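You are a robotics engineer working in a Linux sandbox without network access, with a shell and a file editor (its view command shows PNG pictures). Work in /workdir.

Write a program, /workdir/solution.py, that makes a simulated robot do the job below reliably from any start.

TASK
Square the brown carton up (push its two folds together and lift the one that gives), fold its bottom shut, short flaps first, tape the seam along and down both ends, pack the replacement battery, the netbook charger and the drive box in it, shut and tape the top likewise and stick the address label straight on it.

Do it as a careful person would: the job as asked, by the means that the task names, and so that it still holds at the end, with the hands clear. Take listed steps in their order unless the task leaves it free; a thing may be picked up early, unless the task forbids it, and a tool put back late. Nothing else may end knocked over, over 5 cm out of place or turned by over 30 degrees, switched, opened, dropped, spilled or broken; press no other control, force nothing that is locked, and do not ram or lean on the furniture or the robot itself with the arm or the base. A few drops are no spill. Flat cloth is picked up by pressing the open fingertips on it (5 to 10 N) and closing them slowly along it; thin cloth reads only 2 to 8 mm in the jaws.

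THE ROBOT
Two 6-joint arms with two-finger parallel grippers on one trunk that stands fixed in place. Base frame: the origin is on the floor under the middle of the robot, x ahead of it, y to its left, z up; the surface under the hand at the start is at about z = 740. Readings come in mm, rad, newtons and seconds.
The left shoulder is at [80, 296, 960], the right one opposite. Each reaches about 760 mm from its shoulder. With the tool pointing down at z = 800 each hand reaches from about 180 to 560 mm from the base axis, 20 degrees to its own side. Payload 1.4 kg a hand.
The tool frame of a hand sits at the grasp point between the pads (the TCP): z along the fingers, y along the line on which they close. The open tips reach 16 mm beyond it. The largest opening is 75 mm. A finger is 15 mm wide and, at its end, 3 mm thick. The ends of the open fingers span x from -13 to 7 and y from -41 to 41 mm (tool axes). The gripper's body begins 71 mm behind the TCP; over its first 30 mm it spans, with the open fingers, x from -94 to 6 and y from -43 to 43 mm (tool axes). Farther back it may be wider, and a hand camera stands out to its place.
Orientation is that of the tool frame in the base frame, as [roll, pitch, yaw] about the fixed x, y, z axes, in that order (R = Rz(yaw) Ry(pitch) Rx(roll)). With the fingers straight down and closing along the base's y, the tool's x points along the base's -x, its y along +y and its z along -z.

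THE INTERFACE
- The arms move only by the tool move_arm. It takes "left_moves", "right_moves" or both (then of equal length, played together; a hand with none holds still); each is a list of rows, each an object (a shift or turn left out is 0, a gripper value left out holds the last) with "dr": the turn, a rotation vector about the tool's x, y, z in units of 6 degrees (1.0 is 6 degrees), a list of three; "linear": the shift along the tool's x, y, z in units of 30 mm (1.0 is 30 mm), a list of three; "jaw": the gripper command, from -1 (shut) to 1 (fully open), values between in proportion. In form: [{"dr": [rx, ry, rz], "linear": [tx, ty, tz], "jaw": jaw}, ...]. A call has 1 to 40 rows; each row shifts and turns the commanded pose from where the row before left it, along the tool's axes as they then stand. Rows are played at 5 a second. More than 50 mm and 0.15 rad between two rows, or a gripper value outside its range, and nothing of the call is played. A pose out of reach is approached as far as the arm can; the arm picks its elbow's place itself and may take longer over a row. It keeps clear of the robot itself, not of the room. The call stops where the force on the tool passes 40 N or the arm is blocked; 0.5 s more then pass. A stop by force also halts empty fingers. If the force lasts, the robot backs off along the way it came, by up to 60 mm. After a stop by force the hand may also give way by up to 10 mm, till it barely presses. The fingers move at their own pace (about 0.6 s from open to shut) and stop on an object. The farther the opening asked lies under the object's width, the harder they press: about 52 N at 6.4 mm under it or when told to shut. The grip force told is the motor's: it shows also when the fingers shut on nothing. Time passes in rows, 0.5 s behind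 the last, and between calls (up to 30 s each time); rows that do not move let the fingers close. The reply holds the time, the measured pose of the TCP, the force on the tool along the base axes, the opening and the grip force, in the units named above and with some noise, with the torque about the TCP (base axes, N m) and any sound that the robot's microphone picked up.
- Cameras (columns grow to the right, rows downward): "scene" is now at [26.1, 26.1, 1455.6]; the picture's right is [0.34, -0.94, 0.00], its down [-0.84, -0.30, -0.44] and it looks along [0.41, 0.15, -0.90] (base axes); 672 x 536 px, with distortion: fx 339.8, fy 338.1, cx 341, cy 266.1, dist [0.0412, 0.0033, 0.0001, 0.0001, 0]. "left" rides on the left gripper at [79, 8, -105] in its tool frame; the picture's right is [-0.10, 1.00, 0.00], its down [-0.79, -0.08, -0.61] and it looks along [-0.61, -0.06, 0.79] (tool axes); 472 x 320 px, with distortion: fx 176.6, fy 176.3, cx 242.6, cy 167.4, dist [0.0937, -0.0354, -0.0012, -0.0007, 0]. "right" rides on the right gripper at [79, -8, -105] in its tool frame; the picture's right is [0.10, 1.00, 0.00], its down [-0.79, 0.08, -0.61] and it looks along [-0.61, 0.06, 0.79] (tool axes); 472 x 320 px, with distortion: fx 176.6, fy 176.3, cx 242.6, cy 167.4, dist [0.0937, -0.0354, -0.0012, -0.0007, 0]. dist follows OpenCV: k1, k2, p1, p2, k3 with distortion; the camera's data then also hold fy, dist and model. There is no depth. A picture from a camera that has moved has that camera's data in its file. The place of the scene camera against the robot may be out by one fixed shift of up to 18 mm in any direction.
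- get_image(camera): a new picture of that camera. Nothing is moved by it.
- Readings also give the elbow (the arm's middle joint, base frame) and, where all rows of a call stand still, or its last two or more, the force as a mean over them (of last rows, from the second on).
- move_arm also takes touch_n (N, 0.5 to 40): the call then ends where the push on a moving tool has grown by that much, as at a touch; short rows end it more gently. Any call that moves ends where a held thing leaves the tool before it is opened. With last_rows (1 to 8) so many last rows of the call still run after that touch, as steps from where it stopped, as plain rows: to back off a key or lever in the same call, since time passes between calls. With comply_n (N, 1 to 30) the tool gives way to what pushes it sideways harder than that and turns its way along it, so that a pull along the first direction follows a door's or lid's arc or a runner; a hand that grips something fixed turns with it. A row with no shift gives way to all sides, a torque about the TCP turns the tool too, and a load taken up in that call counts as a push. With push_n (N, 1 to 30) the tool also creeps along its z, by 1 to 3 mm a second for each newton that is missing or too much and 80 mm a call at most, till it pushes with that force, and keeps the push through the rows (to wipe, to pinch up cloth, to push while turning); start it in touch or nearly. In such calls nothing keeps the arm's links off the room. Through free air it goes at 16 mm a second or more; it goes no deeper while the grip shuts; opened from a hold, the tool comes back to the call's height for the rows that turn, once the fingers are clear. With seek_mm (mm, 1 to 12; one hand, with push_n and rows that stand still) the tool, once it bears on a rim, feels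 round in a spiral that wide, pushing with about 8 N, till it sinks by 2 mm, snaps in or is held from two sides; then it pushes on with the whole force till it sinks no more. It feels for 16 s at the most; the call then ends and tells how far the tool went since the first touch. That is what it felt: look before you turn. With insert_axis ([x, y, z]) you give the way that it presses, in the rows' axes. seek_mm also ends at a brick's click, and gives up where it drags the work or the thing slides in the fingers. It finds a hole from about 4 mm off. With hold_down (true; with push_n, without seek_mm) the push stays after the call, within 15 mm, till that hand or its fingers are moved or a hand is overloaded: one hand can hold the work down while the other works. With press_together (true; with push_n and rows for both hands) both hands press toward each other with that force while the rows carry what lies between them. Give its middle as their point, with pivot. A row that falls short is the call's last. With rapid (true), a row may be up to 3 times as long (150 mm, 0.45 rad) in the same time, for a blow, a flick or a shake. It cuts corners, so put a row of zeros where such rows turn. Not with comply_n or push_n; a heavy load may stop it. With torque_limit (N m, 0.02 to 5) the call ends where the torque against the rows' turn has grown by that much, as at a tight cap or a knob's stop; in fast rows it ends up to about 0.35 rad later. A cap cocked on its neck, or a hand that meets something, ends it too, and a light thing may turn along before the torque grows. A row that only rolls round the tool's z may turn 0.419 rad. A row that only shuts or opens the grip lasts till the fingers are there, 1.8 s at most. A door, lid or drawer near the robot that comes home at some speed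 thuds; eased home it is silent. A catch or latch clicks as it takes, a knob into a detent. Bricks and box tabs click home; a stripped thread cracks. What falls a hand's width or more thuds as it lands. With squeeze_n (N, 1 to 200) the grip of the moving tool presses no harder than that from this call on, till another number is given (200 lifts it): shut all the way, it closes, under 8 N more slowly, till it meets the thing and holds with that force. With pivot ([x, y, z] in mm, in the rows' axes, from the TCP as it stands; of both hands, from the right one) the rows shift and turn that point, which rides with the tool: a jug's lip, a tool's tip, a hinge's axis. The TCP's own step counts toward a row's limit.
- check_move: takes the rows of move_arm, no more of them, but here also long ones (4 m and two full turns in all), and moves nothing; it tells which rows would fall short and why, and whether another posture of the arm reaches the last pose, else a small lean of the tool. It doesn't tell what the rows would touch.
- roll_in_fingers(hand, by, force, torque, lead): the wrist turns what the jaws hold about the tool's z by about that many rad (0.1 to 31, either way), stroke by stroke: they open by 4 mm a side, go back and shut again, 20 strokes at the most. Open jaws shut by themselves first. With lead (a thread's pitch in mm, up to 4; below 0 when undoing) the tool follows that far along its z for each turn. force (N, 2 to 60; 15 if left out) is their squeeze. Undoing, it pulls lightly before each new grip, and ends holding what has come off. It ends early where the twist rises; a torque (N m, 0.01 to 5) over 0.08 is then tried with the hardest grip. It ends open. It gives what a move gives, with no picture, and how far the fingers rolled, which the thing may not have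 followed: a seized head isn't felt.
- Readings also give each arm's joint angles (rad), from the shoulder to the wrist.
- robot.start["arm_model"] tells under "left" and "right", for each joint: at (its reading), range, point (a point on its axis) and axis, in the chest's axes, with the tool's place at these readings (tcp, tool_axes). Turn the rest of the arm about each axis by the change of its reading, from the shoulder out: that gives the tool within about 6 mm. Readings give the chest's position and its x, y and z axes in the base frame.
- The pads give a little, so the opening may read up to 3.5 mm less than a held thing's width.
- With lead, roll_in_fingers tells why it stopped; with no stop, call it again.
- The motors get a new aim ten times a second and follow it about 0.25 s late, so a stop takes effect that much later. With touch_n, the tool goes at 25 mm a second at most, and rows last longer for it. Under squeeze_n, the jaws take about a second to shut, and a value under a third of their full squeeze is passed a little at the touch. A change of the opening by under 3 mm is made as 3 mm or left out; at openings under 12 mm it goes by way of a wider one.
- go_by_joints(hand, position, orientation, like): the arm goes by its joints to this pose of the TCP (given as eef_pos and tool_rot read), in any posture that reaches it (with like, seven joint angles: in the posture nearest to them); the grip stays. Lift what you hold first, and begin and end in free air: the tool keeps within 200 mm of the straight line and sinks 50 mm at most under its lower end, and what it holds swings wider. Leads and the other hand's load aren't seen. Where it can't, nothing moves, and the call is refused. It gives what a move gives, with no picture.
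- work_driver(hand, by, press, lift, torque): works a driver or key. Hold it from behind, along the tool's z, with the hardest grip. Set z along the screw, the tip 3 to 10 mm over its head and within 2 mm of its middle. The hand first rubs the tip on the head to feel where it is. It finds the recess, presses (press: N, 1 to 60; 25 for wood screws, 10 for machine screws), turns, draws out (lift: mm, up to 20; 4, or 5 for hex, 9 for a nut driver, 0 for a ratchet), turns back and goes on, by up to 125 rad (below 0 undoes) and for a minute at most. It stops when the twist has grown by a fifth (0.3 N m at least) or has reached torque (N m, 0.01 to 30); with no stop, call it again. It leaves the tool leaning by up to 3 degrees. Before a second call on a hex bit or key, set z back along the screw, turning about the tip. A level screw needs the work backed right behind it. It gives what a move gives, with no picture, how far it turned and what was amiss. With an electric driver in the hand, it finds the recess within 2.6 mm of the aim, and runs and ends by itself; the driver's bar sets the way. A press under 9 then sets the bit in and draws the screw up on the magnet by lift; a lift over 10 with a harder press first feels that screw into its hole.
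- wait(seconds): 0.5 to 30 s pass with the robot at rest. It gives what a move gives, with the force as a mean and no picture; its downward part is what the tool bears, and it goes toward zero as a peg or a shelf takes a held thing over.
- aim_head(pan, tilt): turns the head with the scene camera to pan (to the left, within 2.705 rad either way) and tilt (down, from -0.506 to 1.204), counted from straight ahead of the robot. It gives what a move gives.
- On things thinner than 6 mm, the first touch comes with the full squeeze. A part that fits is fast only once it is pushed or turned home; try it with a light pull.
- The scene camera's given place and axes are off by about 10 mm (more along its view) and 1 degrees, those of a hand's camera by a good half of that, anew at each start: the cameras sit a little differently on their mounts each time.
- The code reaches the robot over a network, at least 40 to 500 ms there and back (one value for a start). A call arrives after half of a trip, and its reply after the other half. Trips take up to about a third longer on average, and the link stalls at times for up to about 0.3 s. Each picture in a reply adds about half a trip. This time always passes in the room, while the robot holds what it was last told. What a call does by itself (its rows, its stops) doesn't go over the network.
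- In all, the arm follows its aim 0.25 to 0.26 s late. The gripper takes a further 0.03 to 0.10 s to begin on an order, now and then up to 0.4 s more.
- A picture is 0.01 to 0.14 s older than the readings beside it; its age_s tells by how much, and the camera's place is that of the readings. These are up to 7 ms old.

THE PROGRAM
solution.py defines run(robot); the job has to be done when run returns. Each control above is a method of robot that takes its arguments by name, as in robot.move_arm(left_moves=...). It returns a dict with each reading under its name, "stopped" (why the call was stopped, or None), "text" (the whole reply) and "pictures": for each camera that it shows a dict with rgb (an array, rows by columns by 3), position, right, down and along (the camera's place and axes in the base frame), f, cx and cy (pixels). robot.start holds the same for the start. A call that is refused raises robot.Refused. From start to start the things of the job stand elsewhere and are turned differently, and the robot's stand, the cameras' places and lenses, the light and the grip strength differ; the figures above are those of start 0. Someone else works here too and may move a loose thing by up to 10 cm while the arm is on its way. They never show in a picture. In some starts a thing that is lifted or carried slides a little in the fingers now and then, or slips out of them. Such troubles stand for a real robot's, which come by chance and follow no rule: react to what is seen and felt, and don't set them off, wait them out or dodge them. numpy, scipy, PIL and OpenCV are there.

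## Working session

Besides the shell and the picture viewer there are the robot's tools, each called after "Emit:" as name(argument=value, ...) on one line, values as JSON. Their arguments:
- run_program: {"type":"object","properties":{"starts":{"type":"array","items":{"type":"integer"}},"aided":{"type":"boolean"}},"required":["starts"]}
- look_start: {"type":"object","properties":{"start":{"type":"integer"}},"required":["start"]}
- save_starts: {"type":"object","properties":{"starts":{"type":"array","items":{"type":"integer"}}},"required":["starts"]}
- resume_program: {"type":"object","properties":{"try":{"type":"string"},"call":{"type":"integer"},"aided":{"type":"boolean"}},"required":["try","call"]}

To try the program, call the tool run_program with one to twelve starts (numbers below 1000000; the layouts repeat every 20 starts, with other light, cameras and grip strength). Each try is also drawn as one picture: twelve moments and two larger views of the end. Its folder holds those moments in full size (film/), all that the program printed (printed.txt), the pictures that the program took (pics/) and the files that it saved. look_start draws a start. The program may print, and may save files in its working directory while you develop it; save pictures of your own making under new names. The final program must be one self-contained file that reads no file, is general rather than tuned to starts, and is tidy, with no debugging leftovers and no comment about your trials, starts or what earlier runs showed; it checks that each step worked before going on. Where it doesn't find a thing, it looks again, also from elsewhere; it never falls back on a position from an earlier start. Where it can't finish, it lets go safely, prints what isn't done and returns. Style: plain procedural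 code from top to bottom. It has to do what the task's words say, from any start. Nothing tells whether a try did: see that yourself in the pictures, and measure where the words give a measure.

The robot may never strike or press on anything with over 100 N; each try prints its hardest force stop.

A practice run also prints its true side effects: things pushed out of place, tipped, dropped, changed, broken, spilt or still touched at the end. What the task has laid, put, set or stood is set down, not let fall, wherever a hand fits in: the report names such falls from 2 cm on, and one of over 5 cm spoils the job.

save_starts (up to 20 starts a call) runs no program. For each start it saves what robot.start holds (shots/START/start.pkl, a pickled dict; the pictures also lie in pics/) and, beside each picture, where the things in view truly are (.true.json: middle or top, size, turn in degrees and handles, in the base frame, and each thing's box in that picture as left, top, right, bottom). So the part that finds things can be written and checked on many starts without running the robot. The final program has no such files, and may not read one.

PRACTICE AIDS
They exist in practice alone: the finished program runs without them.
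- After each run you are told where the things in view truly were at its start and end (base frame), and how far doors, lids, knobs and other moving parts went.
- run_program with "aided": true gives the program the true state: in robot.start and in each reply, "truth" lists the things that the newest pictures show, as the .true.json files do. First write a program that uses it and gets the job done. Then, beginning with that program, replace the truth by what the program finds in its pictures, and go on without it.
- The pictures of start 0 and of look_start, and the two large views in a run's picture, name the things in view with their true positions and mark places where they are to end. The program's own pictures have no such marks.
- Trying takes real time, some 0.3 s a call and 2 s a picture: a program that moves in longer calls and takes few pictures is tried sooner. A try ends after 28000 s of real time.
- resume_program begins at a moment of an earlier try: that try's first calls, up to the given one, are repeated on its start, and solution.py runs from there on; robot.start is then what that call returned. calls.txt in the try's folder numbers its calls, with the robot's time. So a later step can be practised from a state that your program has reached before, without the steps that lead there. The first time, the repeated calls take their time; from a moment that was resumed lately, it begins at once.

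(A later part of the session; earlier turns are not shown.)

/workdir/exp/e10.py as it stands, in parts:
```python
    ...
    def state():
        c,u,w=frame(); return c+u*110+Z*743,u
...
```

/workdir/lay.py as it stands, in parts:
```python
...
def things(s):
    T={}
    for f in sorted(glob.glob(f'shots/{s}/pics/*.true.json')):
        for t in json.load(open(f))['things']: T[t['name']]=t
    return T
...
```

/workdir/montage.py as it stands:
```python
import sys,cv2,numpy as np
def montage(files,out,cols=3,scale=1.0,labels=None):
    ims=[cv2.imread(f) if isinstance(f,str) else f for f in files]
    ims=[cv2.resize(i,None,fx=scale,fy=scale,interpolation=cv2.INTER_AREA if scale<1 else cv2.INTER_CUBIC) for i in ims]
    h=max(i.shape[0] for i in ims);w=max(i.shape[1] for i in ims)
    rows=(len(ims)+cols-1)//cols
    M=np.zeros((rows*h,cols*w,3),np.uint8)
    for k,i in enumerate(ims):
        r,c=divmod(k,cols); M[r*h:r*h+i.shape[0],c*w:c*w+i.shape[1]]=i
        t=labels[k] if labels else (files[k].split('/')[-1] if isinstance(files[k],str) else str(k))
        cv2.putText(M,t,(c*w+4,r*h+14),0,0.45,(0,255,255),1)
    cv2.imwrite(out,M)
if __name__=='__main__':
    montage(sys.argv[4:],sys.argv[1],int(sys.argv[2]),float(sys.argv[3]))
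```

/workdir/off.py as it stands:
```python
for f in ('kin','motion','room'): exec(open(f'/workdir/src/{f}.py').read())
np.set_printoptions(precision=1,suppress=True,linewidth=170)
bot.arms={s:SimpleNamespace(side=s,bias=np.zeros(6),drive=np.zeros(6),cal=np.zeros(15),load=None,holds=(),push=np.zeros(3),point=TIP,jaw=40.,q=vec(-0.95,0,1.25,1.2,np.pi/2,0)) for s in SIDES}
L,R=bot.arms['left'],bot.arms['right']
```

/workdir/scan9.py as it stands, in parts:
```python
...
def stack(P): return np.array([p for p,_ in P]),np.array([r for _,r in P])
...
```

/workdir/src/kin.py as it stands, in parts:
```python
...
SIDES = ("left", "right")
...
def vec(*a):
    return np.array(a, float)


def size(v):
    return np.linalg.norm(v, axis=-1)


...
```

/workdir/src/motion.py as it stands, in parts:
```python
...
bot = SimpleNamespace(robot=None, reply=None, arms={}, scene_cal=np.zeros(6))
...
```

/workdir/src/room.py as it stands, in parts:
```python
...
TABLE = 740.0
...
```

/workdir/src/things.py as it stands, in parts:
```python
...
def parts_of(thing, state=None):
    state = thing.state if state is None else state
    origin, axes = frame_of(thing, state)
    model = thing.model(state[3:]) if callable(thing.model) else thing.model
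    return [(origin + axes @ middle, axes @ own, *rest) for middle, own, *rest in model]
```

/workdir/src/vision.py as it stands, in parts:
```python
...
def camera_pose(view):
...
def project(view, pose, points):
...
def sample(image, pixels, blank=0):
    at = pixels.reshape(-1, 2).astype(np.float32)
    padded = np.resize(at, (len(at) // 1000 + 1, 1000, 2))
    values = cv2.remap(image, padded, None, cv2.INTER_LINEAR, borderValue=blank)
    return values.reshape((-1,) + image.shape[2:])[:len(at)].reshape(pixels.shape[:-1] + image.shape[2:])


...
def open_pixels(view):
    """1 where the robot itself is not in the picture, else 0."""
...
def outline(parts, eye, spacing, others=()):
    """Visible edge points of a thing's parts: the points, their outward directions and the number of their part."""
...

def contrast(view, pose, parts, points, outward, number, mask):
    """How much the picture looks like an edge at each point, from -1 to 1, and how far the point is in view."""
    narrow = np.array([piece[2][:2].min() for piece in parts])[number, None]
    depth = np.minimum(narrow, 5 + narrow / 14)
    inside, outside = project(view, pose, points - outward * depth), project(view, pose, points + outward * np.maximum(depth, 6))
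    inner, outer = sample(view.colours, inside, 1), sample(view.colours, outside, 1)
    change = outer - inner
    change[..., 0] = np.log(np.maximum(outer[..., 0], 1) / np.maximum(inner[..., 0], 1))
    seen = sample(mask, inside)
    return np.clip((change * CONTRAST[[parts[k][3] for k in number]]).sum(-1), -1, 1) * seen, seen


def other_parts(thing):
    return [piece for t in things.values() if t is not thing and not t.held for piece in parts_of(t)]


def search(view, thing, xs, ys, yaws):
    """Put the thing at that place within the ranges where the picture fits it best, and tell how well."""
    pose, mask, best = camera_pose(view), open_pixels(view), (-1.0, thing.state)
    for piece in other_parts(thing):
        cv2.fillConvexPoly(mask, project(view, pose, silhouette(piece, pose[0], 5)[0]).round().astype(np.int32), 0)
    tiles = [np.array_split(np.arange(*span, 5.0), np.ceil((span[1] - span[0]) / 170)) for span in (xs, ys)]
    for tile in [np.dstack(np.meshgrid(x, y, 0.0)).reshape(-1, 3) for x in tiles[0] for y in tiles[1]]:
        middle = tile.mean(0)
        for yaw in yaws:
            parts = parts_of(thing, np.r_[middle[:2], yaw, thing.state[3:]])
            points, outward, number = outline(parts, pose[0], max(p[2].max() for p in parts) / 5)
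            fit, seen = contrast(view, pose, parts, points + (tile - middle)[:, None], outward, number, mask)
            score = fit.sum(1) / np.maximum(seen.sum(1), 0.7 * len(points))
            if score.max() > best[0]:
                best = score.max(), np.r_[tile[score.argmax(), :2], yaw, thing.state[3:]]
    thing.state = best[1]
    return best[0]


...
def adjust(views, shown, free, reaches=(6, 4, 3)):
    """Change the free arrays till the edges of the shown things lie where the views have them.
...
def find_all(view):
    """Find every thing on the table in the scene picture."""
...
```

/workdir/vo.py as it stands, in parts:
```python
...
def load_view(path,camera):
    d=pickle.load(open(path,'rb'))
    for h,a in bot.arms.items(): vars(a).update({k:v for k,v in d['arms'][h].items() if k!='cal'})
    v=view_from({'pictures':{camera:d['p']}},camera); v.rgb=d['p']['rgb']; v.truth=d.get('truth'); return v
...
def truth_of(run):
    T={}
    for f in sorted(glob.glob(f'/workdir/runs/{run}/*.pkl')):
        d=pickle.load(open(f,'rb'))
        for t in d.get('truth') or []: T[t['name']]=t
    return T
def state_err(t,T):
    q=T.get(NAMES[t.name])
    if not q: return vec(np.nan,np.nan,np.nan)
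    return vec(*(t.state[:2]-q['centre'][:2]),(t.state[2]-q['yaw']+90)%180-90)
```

```bash
cd /workdir && python3 - <<'E'
s=open('src/vision.py').read()
s=s.replace("def contrast(view, pose, parts, points, outward, number, mask):","def contrast(view, pose, parts, points, outward, number, mask, wood=None):")
s=s.replace('''    change = outer - inner
    change[..., 0] = np.log(np.maximum(outer[..., 0], 1) / np.maximum(inner[..., 0], 1))
    seen = sample(mask, inside)
    return np.clip((change * CONTRAST[[parts[k][3] for k in number]]).sum(-1), -1, 1) * seen, seen
''','''    weights, seen = CONTRAST[[parts[k][3] for k in number]], sample(mask, inside)
    fits = [np.clip((differ(inner, around) * weights).sum(-1), -1, 1) for around in (outer, outer if wood is None else wood)]
    return (fits[0] + fits[1]) / 2 * seen, seen


def differ(inner, outer):
    change = outer - inner
    change[..., 0] = np.log(np.maximum(outer[..., 0], 1) / np.maximum(inner[..., 0], 1))
    return change


def wood_colour(view, pose, mask):
    pixels = project(view, pose, np.dstack(np.meshgrid(np.arange(250, 620, 10.0), np.arange(-500, 280, 10.0), TABLE)).reshape(-1, 3))
    pixels = pixels[sample(mask, pixels) > 0.99]
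    return np.median(sample(view.colours, pixels), axis=0) if len(pixels) > 600 else None
''')
s=s.replace('''    tiles = [np''','''    wood = wood_colour(view, pose, mask)
    tiles = [np''').replace("outward, number, mask)\n            score","outward, number, mask, wood)\n            score")
s+='''

def align(view):
    """Nudge a hand's view so that the things lie where its picture has them."""
    (eye, axes), mask = camera_pose(view), open_pixels(view)
    sweep = np.radians(np.arange(-8, 8.1, 1.0))
    turns = np.stack(np.meshgrid(sweep, sweep, sweep[2::3]), -1).reshape(-1, 3) @ axes.T
    score = 0
    for thing in things.values():
        parts = parts_of(thing)
        points, outward, number = outline(parts, eye, max(p[2].max() for p in parts) / 5, other_parts(thing))
        points = eye + (points - eye) @ Rot.from_rotvec(turns).as_matrix()
        score = score + (contrast(view, (eye, axes), parts, points, outward, number, mask)[0]).sum(1)
    view.nudge[3:] = turns[np.argmax(score)]
    adjust([view], list(things.values()), [(view.nudge, view.nudge.copy(), vec(12, 12, 12, 0.04, 0.04, 0.04))], (8, 6, 4, 3))


ARM_SPREAD = np.r_[np.radians([1, 1, 1.2, 3, 1.5, 1.5]), 8, 8, 6, 6, 6, 6, np.radians([0.7, 0.7, 0.7])]
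SCENE_SPREAD = np.r_[13, 13, 13, np.radians([1, 1, 1])]
NUDGE_SPREAD = np.r_[0.7, 0.7, 0.7, np.radians([0.12, 0.12, 0.12])]


def calibrate(scene, hands):
    """Work out the true places of the cameras, the hands and the things together."""
    for view in hands:
        align(view)
    free = [(bot.scene_cal, 0, SCENE_SPREAD)] + [(arm.cal, 0, ARM_SPREAD) for arm in bot.arms.values()]
    free += [(thing.state, thing.state.copy(), 30.0) for thing in things.values()] + [(view.nudge, 0, NUDGE_SPREAD) for view in hands]
    return adjust([scene] + hands, list(things.values()), free, (4, 5, 4, 3))
'''
open('src/vision.py','w').write(s)
E
cat > t3.py <<'E'
exec(open('vo.py').read())
def load_run(s):
    things.clear(); bot.scene_cal[:]=0
    for a in (L,R): a.cal=np.zeros(15)
    v=load_view(f'runs/044_start{s}/scene0.pkl','scene'); H=[load_view(f'runs/044_start{s}/{h}{i}.pkl',h) for h in SIDES for i in range(9)]
    return v,H
if __name__=='__main__':
  for s in map(int,sys.argv[1:]):
    v,H=load_run(s); find_all(v); t0=time.time(); T=truth_of(f'044_start{s}'); print(s,[round(t.info[0]*100) for t in things.values()])
    f=calibrate(v,H); print('  %.0fs'%(time.time()-t0),(np.array(f)*100).round().astype(int),'nudge',np.array([size(h.nudge[:3]) for h in H]).max().round(1),np.degrees([size(h.nudge[3:]) for h in H]).max().round(2))
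    print('  ',*['%s%s'%(t.name[:3],state_err(t,T).round()) for t in things.values()])
    for a in (L,R): print('  ',np.degrees(a.cal[:6]),a.cal[6:12].round(),np.degrees(a.cal[12:]))
    pickle.dump(dict(scene=bot.scene_cal,cal={a.side:a.cal for a in (L,R)},states={n:t.state for n,t in things.items()},nudge=[h.nudge for h in H]),open(f'tmp/ba{s}.pkl','wb'))
E
export OMP_NUM_THREADS=1 OPENBLAS_NUM_THREADS=1; (python3 t3.py 0 4 > tmp/a.txt & python3 t3.py 9 13 > tmp/b.txt; wait); cat tmp/a.txt tmp/b.txt
```

```text
0 [89, 89, 93, 70, 89, 73, 99]
  11s [74 71 65 59 62 61 73 71 67 74 64 55 64 54 75 79 66 74 71] nudge 1.6 0.39
   lea[-2. -6.  0.] fee[ 2. -9.  0.] gun[-7. -8.  0.] fla[-5. -4. -1.] dri[-7.  1. -0.] bat[-8. -0. -0.] cha[-7. -4. -0.]
   [ 0.2  0.8 -0.4  0.8  0.9 -0.6] [ -4.  -3.   7.   8.  -5. -10.] [-0.3 -0.7  0.3]
   [-0.5  0.3 -0.3  3.3  0.3 -3.6] [ 2. -0.  3. -5. -0.  6.] [ 0.4 -0.4 -0.8]
4 [96, 91, 91, 78, 86, 83, 97]
  12s [75 82 78 83 94 68 67 85 74 70 81 82 88 85 75 64 61 77 72] nudge 1.6 0.43
   lea[ 9.  4. -0.] fee[ 6.  1. -0.] gun[7. 1. 1.] fla[ 8.  3. -0.] dri[6. 3. 0.] bat[5. 6. 0.] cha[ 5.  3. -0.]
   [-0.9  0.9 -0.1 -4.2 -0.6  3.6] [-11.   4.   9.  -7.  -5.  -4.] [-0.3  1.  -0.6]
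   [-0.7 -0.1  0.2  1.1 -1.1 -0.9] [11.  3.  1. -5. -8.  3.] [ 0.3 -0.3  0. ]
9 [94, 82, 91, 82, 84, 94, 90]
  11s [71 77 75 63 71 72 69 73 67 52 85 80 88 90 79 80 69 87 75] nudge 1.7 0.28
   lea[ 5. -3.  1.] fee[ 3. -6. -0.] gun[ 1. -6.  1.] fla[ 2.  1. -0.] dri[ 2. -1.  0.] bat[ 2.  2. -0.] cha[0. 1. 0.]
   [ 0.8  0.6 -0.8 -2.3  2.4  0.1] [-11.  -0.   5.  -2.   1.  17.] [-0.2 -0.5 -0.1]
   [-0.6  1.1 -1.1  1.5 -1.1 -1.7] [ 5. -2.  7.  3.  2. -3.] [ 0.7  0.5 -0.4]
13 [94, 89, 88, 71, 84, 95, 99]
  12s [80 83 78 82 73 66 68 83 76 81 75 87 78 82 86 72 73 50 78] nudge 1.8 0.31
   lea[11. -4.  0.] fee[ 7. -5. -0.] gun[ 8. -6. -0.] fla[ 7. -1. -1.] dri[ 7.  1. -0.] bat[ 5.  2. -0.] cha[ 6. -3.  0.]
   [-0.5  0.6 -1.  -0.2 -1.3 -2. ] [  1.  -0.   3.   4.  -1. -10.] [-0.1 -0.5  0.5]
   [ 0.1  0.5 -0.2 -1.7  1.2  0.5] [-2. -3.  8.  2.  5.  5.] [-0.  -0.3 -0. ]
```

```bash
cd /workdir; ls; wc -l src/*.py exp/*.py | tail -70
```

```text
cal0.py
cal1.py
cal2.py
dev.py
dry.py
exp
last.sh
lay.py
mk.sh
montage.py
off.py
pics
rect.py
runs
scan1.py
scan10.py
scan2.py
scan3.py
scan4.py
scan5.py
scan6.py
scan7.py
scan8.py
scan9.py
shots
solution.py
src
src_old
start0
t1.py
t2.py
t3.py
tmp
vo.py
    10 src/cam0.py
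    86 src/debug.py
    89 src/edge0.py
   105 src/kin.py
   209 src/motion.py
    81 src/motion0.py
   124 src/room.py
    44 src/things.py
   252 src/vision.py
    35 exp/collect.py
    50 exp/e1.py
    18 exp/e10.py
    40 exp/e11.py
    33 exp/e12.py
     3 exp/e13.py
    17 exp/e14.py
    21 exp/e15.py
    18 exp/e16.py
    16 exp/e17.py
     5 exp/e18.py
    21 exp/e19.py
    28 exp/e2.py
    17 exp/e20.py
    25 exp/e21.py
    18 exp/e22.py
    26 exp/e23.py
    28 exp/e24.py
    13 exp/e25.py
     5 exp/e26.py
     5 exp/e27.py
    19 exp/e28.py
    25 exp/e29.py
    24 exp/e3.py
    22 exp/e30.py
     5 exp/e31.py
     4 exp/e32.py
     7 exp/e33.py
    11 exp/e34.py
    10 exp/e35.py
     8 exp/e36.py
    30 exp/e4.py
    16 exp/e5.py
    19 exp/e6.py
    17 exp/e7.py
    31 exp/e8.py
    36 exp/e9.py
    14 exp/flap.py
   102 exp/fold.py
    21 exp/fork.py
    29 exp/gun.py
    45 exp/sq.py
    40 exp/sq2.py
    42 exp/tape.py
    40 exp/turn.py
  2059 total
```

```bash
cd /workdir; cat src/kin.py src/motion.py src/room.py
```

```text
from types import SimpleNamespace

import cv2
import numpy as np
from scipy.ndimage import maximum_filter1d
from scipy.spatial.transform import Rotation as Rot

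# ---------------------------------------------------------------- geometry and the arms' kinematics
# Lengths are in mm. A pose is (position, axes). Most functions also take stacks of their arguments.

X, Y, Z = np.eye(3)
SIDES = ("left", "right")
JOINT_LO = np.array([-2.583, -1.536, 0.035, -1.536, 0.035, -2.059])
JOINT_HI = np.array([3.019, 2.059, 3.054, 1.536, 3.107, 2.059])
TOOL0 = np.array([[0., 0, 1], [0, 1, 0], [-1, 0, 0]])


def vec(*a):
    return np.array(a, float)


def size(v):
    return np.linalg.norm(v, axis=-1)


def unit(v):
    return np.asarray(v, float) / size(v)[..., None]


def turn(axis, deg):
    v = unit(axis) * np.radians(deg)[..., None]
    return Rot.from_rotvec(v.reshape(-1, 3)).as_matrix().reshape(v.shape + (3,))


def rotvec(R):
    return Rot.from_matrix(R).as_rotvec()


def back(R):
    return np.swapaxes(R, -1, -2)


def apply(R, v):
    return (R @ np.asarray(v, float)[..., None])[..., 0]


def axes_of(*columns):
    return np.stack(np.broadcast_arrays(*columns), -1)


def tool_axes(z, x):
    """Tool orientation with the fingers along z and the camera side as near to x as can be."""
    z = unit(z)
    x = unit(x - z * (x * z).sum(-1, keepdims=True))
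    return axes_of(x, np.cross(z, x), z)


def about(k, angle):
    """Rotation about the k-th axis, by an angle in rad."""
    i, j = (k + 1) % 3, (k + 2) % 3
    R = np.zeros(np.shape(angle) + (3, 3))
    R[..., k, k], R[..., i, i], R[..., j, i] = 1, np.cos(angle), np.sin(angle)
    R[..., j, j], R[..., i, j] = R[..., i, i], -R[..., j, i]
    return R


def wrap(a):
    return (a + np.pi) % (2 * np.pi) - np.pi


def forward(side, q):
    """TCP pose, and a point and the axis of each of the six joints."""
    s, q = 1 if side == "left" else -1, np.moveaxis(q, -1, 0)
    R = about(2, -s * q[0])
    p = vec(60, 300 * s, 960) + 0 * R[..., 0]
    pts, axes = [p], [-s * R[..., 2]]
    for step, a in ((vec(20, 0, 0), q[1]), (vec(0, 0, 264), q[2] - np.pi / 2), (vec(245, 0, 60), q[3])):
        p, R = p + R @ step, R @ about(1, a)
        pts.append(p)
        axes.append(R[..., 1])
    p = p + R @ vec(74, 0, 0)
    axes.append(s * R[..., 2])
    R = R @ about(2, s * (q[4] - np.pi / 2))
    axes.append(-s * R[..., 0])
    R = R @ about(0, -s * q[5])
    return p + R @ vec(166.3, 0, -44), R @ TOOL0, np.stack(pts + [p, p], -2), np.stack(axes, -2)


def inverse(side, p, R):
    """Joint angles for a TCP pose and their least distance from a limit in rad (negative: out of reach)."""
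    s = 1 if side == "left" else -1
    wx, wy, wz = np.moveaxis(p - R @ vec(44, 0, 166.3) - vec(60, 300 * s, 960), -1, 0)
    yaw = np.arctan2(wy, wx)
    H = about(2, -yaw) @ R @ TOOL0.T
    pitch = np.arctan2(-H[..., 2, 0], H[..., 0, 0])
    swing = np.arcsin(np.clip(H[..., 1, 0], -1, 1))
    K = back(about(1, pitch) @ about(2, swing)) @ H
    roll = np.arctan2(K[..., 2, 1], K[..., 1, 1])
    r, h = np.hypot(wx, wy) - 20 - 74 * np.cos(pitch), wz + 74 * np.sin(pitch)
    a, b, d = 264.0, np.hypot(245, 60), np.hypot(r, h)
    bend = np.arccos(np.clip((d * d - a * a - b * b) / (2 * a * b), -1, 1))
    q2 = np.arctan2(r, h) - np.arctan2(b * np.sin(bend), a + b * np.cos(bend))
    q3 = bend + np.arctan2(60, 245)
    q = np.stack([-s * yaw, q2, q3, wrap(pitch - q2 - q3 + np.pi / 2), np.pi / 2 + s * swing, -s * roll], -1)
    return q, np.minimum(np.minimum(q - JOINT_LO, JOINT_HI - q).min(-1), (a + b - d) / 100)

# ---------------------------------------------------------------- moving the soft arms

STICTION = np.radians([0.35, 1.15, 0.95, 1.2, 0.95, 0.9])    # how far a joint's aim must lead it
LAG = vec(0, 0, 0, 1.1, 1.1, 1.1)                            # the wrist trails by this many rows
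STIFFNESS = vec(80, 80, 80, 10, 10, 10)                      # N m / rad
FLEX = np.radians([0, 0.03, 0, 0.8, 0.8, 0.8])               # rad / N m, not seen by the readings

TIP = vec(-3, 0, 16)                                         # between the fingertips, in the tool's axes

bot = SimpleNamespace(robot=None, reply=None, arms={}, scene_cal=np.zeros(6))


class Trouble(Exception):
    """A step of the job did not work."""


def call(name, **args):
    reply = getattr(bot.robot, name)(**args)
    take_readings(reply)
    return reply


def take_readings(reply):
    if "left_eef_pos" not in reply:
        return
    bot.reply = reply
    for arm in bot.arms.values():
        p = np.array(reply[arm.side + "_eef_pos"])
        R = Rot.from_euler("xyz", reply[arm.side + "_tool_rot"]).as_matrix()
        told = np.array(reply[arm.side + "_joint angles"])[[0, 1, 3, 4, 5, 6]]
        solved = inverse(arm.side, p, R)[0]
        arm.q = (told + solved) / 2 if np.abs(told - solved).max() < 0.006 else told
        arm.width = reply[arm.side + "_gripper_width"]
        arm.force = np.array(reply[arm.side + "_ft_force"])


def connect(robot):
    bot.robot = robot
    bot.arms = {side: SimpleNamespace(side=side, bias=np.zeros(6), drive=np.zeros(6), cal=np.zeros(15),
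                                      load=None, holds=(), push=np.zeros(3), point=TIP, jaw=75.0) for side in SIDES}
    take_readings(robot.start)
    for arm in bot.arms.values():
        arm.aim = forward(arm.side, arm.q)[:2]
        arm.goal = pose_of(arm)
    return bot.arms["left"], bot.arms["right"]


def joint_torques(arm, q, force, at):
    """Torques that a force at a tool point puts on the joints."""
    p, R, pts, axes = forward(arm.side, q)
    return (np.cross((p + R @ at)[..., None, :] - pts, force) * axes).sum(-1) / 1000


def outer_torques(arm, q, push):
    """Torques on the joints from what the hand carries and from what it pushes on."""
    torques = joint_torques(arm, q, -push, arm.point) if push.any() else np.zeros(6)
    return torques + joint_torques(arm, q, -Z * arm.load[0], arm.load[1]) if arm.load else torques


def flex(arm, q, push=None):
    own_weight = joint_torques(arm, q, -Z * 9.0, vec(-38, 0, -110))
    return FLEX * (own_weight + outer_torques(arm, q, arm.push if push is None else push))


def true_pose(side, q, cal):
    p, R = forward(side, q + cal[:6])[:2]
    return p + cal[6:9], R


def pose_of(arm):
    """Where the hand truly is."""
    return true_pose(arm.side, arm.q + flex(arm, arm.q), arm.cal)


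def joints_for(arm, p, R, push=None):
    """The readings at which the hand truly has this pose, and their distance from the limits."""
    q, margin = inverse(arm.side, p - arm.cal[6:9], R)
    q = q - arm.cal[:6] - flex(arm, q, push)
    return q, np.minimum(np.where(margin > 0, margin + 0.1, margin), np.minimum(q - JOINT_LO, JOINT_HI - q).min(-1))


def extra_aim(arm, q, push):
    """How far the aim must lie off the joints to bear the load and to push with a force."""
    return -outer_torques(arm, q, push) / STIFFNESS


def aims_for(arm, path, push):
    """Aim poses, one for each pose of the path, that make up for friction, lag and load."""
    pushes = [arm.push + (push - arm.push) * min(1, (i + 1) / min(4, len(path))) for i in range(len(path))]
    qs = np.array([joints_for(arm, p, R, force)[0] for (p, R), force in zip(path, pushes)])
    drive, last, aims = arm.drive.copy(), arm.q, []
    speed = np.diff(np.vstack([qs[:1], qs, qs[-1:]]), axis=0)
    for i, q in enumerate(qs):
        moving = np.abs(q - last) > 0.0017
        drive = np.where(moving, np.clip(drive + np.sign(q - last), -1, 1), drive)
        drive = np.where(~moving & (np.abs(drive) < 1) & (drive != arm.drive), np.sign(drive - arm.drive), drive)
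        last = np.where(moving, q, last)
        q = q + arm.bias + drive * STICTION + LAG * (speed[i] + speed[i + 1]) / 2 + extra_aim(arm, q, pushes[i])
        q = np.clip(q, JOINT_LO + 0.012, JOINT_HI - 0.012)
        q[2] = max(q[2], 0.36)
        aims.append((forward(arm.side, q)[:2], drive))
    return aims


def row_count(a, b):
    return int(max(1, np.ceil(np.linalg.norm(b[0] - a[0]) / 48), np.ceil(np.linalg.norm(rotvec(a[1].T @ b[1])) / 0.145)))


def blend(a, b, u):
    return a[0] + (b[0] - a[0]) * u, a[1] @ Rot.from_rotvec(rotvec(a[1].T @ b[1]) * u).as_matrix()


def row_between(a, b, jaw):
    return {"linear": (a[1].T @ (b[0] - a[0]) / 30).tolist(),
            "dr": (np.degrees(rotvec(a[1].T @ b[1])) / 6).tolist(), "jaw": float(np.clip(jaw / 37.5 - 1, -1, 1))}


def follow(*moves, learn=True, rest=1, ramp=None, **options):
    """Move hands along paths of true poses, a pose a row. Each move is (arm, path) or (arm, path, push)."""
    n = max(len(m[1]) for m in moves) + rest
    arms = [m[0] for m in moves]
    before = [arm.q for arm in arms]
    plans = []
    for arm, path, *push in moves:
        push = np.array(push[0], float) if push else arm.push
        plans.append(aims_for(arm, list(path) + [path[-1]] * (n - len(path)), push))
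        arm.goal, arm.push = path[-1], push
    steps = [[(arm.aim, arm.drive) for arm in arms]]
    for i in range(n):
        last = steps[-1]
        parts = max(row_count(a[0], plan[i][0]) for a, plan in zip(last, plans))
        for k in range(1, parts + 1):
            steps.append([(blend(a[0], plan[i][0], k / parts), plan[i][1]) for a, plan in zip(last, plans)])
    stopped = None
    for first in range(0, len(steps) - 1, 40):
        part = steps[first:first + 41]
        jaws = [[arm.jaw if ramp is None else np.interp(first + i, [-1, len(steps) - 2 - rest], [ramp, arm.jaw])
                 for i in range(40)] for arm in arms]
        rows = {arm.side + "_moves": [row_between(a[k][0], b[k][0], jaw) for a, b, jaw in zip(part, part[1:], jaws[k])]
                for k, arm in enumerate(arms)}
        reply = call("move_arm", **rows, **options)
        for k, arm in enumerate(arms):
            arm.aim, arm.drive = part[-1][k]
        stopped = reply["stopped"] or next((reply[key] for key in reply if "out of reach" in key), None)
        if stopped:
            for arm in arms:
                arm.aim, arm.drive = forward(arm.side, arm.q)[:2], np.zeros(6)
                arm.goal, arm.bias, arm.push = pose_of(arm), np.zeros(6), np.zeros(3)
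            return stopped
    if learn:
        for arm, q0 in zip(arms, before):
            lead = inverse(arm.side, *arm.aim)[0] - arm.q - extra_aim(arm, arm.q, arm.push)
            slid = (arm.q - q0) * arm.drive > 0.002
            arm.bias = np.where(slid, lead - arm.drive * STICTION, np.clip(arm.bias, lead - STICTION, lead + STICTION))
            arm.bias = np.where(~slid & ((joints_for(arm, *arm.goal)[0] - arm.q) * arm.drive > 0.002),
                                lead - arm.drive * STICTION, arm.bias)
    return None


def eased(n):
    u = np.arange(1, n + 1) / n
    return u * u * (3 - 2 * u) * 0.6 + u * 0.4


def line(a, b, step=20.0):
    """Poses from a to b, about step mm (or step / 300 rad) apart."""
    size = max(np.linalg.norm(b[0] - a[0]), 300 * np.linalg.norm(rotvec(a[1].T @ b[1])))
    return [blend(a, b, u) for u in eased(int(np.ceil(size / step)) + 1)]


def swing(arm, a, b, step=0.07):
    """Poses from a to b with the joints turning evenly."""
    qa, qb = (inverse(arm.side, p - arm.cal[6:9], R)[0] for p, R in (a, b))
    size = max(np.abs(qb - qa).max(), np.linalg.norm(b[0] - a[0]) / 350)
    poses = [forward(arm.side, qa + (qb - qa) * u)[:2] for u in eased(int(np.ceil(size / step)) + 1)]
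    return [(p + arm.cal[6:9], R) for p, R in poses]


def miss(arm):
    p, R = pose_of(arm)
    return np.linalg.norm(p - arm.goal[0]) + 60 * np.linalg.norm(rotvec(R.T @ arm.goal[1]))


def settle(*arms, within=2.0):
    """Correct free hands until they are at their goals."""
    for _ in range(4):
        off = [arm for arm in arms if miss(arm) > within]
        if not off:
            break
        follow(*[(arm, [arm.goal]) for arm in off], rest=2)


def go(arm, p, R=None, step=20.0, push=None, **options):
    path = line(arm.goal, (np.array(p, float), arm.goal[1] if R is None else R), step)
    return follow((arm, path) if push is None else (arm, path, push), **options)


def set_jaw(arm, width, **options):
    arm.jaw = width
    return call("move_arm", **{arm.side + "_moves": [row_between(arm.aim, arm.aim, width)] * 2}, **options)


def felt(arm):
    """The force with which the hand pushes at its working point, from how far its joints lag their aims."""
    lead = inverse(arm.side, *arm.aim)[0] - arm.q - arm.bias - extra_aim(arm, arm.q, np.zeros(3))
    lead = lead - arm.drive * STICTION
    per_newton = np.column_stack([joint_torques(arm, arm.q, e, arm.point) for e in np.eye(3)]) / STIFFNESS[:, None]
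    return np.linalg.lstsq(per_newton, lead, rcond=None)[0]

# ---------------------------------------------------------------- keeping clear of things

TABLE = 740.0
HAND = np.array([(-12, 22, -86, 26), (-12, -22, -86, 26), (-72, 22, -86, 26), (-72, -22, -86, 26), (-44, 0, -125, 36),
                 (20, 0, -128, 10), (48, 0, -124, 10), (86, 0, -114, 21)], float)     # balls: tool x, y, z, radius
FINGER = np.array([(-3, 2, 10, 6), (-5, 3, -3, 8), (-10, 5, -20, 12), (-16, 8, -38, 16), (-10, 14, -58, 17),
                   (-40, 10, -60, 15)], float)
CHEST = (vec(0, 0, 700), np.eye(3), vec(160, 425, 200))
NECK = (vec(0, 0, 1200), np.eye(3), vec(45, 45, 300))
NOBODY = np.array([[0, 0, -999, 1.0]])
room = {}       # name: list of boxes, each (middle, axes, half sizes)


def with_radii(middles, radii):
    return np.concatenate([middles, np.broadcast_to(np.asarray(radii)[:, None], middles.shape[:-1] + (1,))], -1)


def body(arm, q, jaw=None, holds=None):
    """Balls that cover the fingers (the first twelve), what they hold, the hand and the arm."""
    p, R, pts, axes = forward(arm.side, q + arm.cal[:6])
    finger = FINGER + vec(0, (arm.jaw if jaw is None else jaw) / 2, 0, 0)
    hand = np.vstack([finger, finger * vec(1, -1, 1, 1), np.reshape(arm.holds if holds is None else holds, (-1, 4)), HAND])
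    shoulder, elbow, wrist, knuckle = (pts[..., i, :] for i in (1, 2, 3, 4))
    along = (245 * (wrist - elbow) + 60 * np.cross(axes[..., 2, :], wrist - elbow)) / (245 ** 2 + 60 ** 2)
    links = [knuckle, knuckle + axes[..., 4, :] * (50 if arm.side == "left" else -50), elbow]
    links += [wrist - along * d for d in range(0, 251, 50)] + [elbow + (shoulder - elbow) * u for u in (0.25, 0.5)]
    middles = np.concatenate([p[..., None, :] + hand[:, :3] @ back(R), np.stack(links, -2)], -2) + arm.cal[6:9]
    return with_radii(middles, np.r_[hand[:, 3], 40, 36, 55, [42] * 6, 45, 45])


def box_gap(balls, box):
    d = np.abs((balls[..., :3] - box[0]) @ box[1]) - box[2]
    return size(np.maximum(d, 0)) + np.minimum(d.max(-1), 0) - balls[..., 3]


def ball_gap(a, b):
    """Each of the balls a's distance from the nearest of the balls b."""
    square = (a[..., :3] ** 2).sum(-1)[..., None] + (b[..., :3] ** 2).sum(-1)[..., None, :] - 2 * a[..., :3] @ back(b[..., :3])
    return (np.sqrt(np.maximum(square, 0)) - b[..., None, :, 3]).min(-1) - a[..., 3]


def other(arm):
    return bot.arms["right" if arm.side == "left" else "left"]


def gaps(balls, partner=NOBODY, skip=()):
    """Each ball's distance from the table, the things on it, the trunk and the other arm."""
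    gap = np.minimum(np.minimum(box_gap(balls, CHEST), box_gap(balls, NECK)), ball_gap(balls, partner) - 25)
    if "table" not in skip:
        gap = np.minimum(gap, balls[..., 2] - balls[..., 3] - TABLE)
    for name, boxes in room.items():
        for box in boxes if name not in skip else ():
            gap = np.minimum(gap, box_gap(balls, box))
    return gap


def ease_of(arm, pose, touching=(), partner=None, jaw=None):
    """How comfortable poses are: the least of their clearance in mm and their joints' room.

    The fingers and what they hold may be at the things named in touching."""
    q, margin = joints_for(arm, *pose)
    ease = np.array(np.degrees(margin) * 1.5 - 50 * (margin < 0))
    balls = body(arm, q[margin >= 0], jaw)
    partner = body(other(arm), other(arm).q) if partner is None else partner
    near = 12 + len(arm.holds)
    gap = np.minimum(gaps(balls[:, :near], partner, touching).min(-1), gaps(balls[:, near:], partner).min(-1))
    ease[margin >= 0] = np.minimum(ease[margin >= 0], gap)
    return ease[()]


def joint_steps(vias, step):
    """Joint angles along straight legs from via to via, about step rad apart."""
    legs = []
    for a, b in zip(vias, vias[1:]):
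        length = np.abs((b - a) * vec(1.5, 1.5, 1.2, 1, 1, 0.7)).max()
        legs.append(a + (b - a) * eased(int(np.ceil(length / step)) + 1)[:, None])
    return np.vstack(legs)


def route(arm, goal, want=30.0):
    """Joint angles along a way to the goal angles that keeps clear, or None."""
    start = joints_for(arm, *arm.goal)[0]
    partner = body(other(arm), other(arm).q)
    ends = [(q, gaps(body(arm, q), partner)) for q in (start, goal)]
    chance, up = np.random.default_rng(0), vec(0, -0.3, -0.1, 0.1, 0, 0)
    lowest = np.maximum(JOINT_LO + 0.1, vec(-9, -9, 0.45, -9, -9, -9))
    least, best = np.inf, None
    for trial in range(600):
        if trial == 0:
            vias = []
        elif trial < 8:
            vias = [(start + goal) / 2 + up * trial / 2] if trial % 2 else [start + up * trial / 3, goal + up * trial / 3]
        elif trial % 3 == 2 and len(best) > 2:
            vias = [q + chance.normal(0, 0.12, 6) for q in best[1:-1]]
        else:
            vias = [start + (goal - start) * u + up * chance.uniform(0, 2) + chance.normal(0, min(0.15 + trial / 400, 0.7), 6)
                    for u in ((0.5,), (0.15, 0.85))[trial % 2]]
        vias = [start] + [np.clip(q, lowest, JOINT_HI - 0.1) for q in vias] + [goal]
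        qs = joint_steps(vias, 0.09)
        allowed = np.minimum(*[gap - 3 + 25 * np.abs(qs - q).max(1)[:, None] for q, gap in ends])
        lack = (np.minimum(allowed, want) - gaps(body(arm, qs), partner)).max()
        if lack < least:
            least, best = lack, vias
        if least <= trial / 25 and least < want - 8:
            return joint_steps(best, 0.085)
    return None


def travel(arm, pose, **options):
    """Take a hand through free air to a pose."""
    goal, margin = joints_for(arm, *pose)
    qs = route(arm, goal) if margin > 0 else None
    if qs is None:
        raise Trouble("the %s arm finds no free way" % arm.side)
    path = list(zip(*true_pose(arm.side, qs + flex(arm, qs), arm.cal)))
    stopped = follow((arm, path, np.zeros(3)), **options)
    if stopped:
        raise Trouble("the %s arm was stopped on its way: %s" % (arm.side, stopped))


def park(arm):
    q = vec(-0.95, 0.0, 1.25, 1.2, np.pi / 2, 0)
    travel(arm, true_pose(arm.side, q, arm.cal))
```

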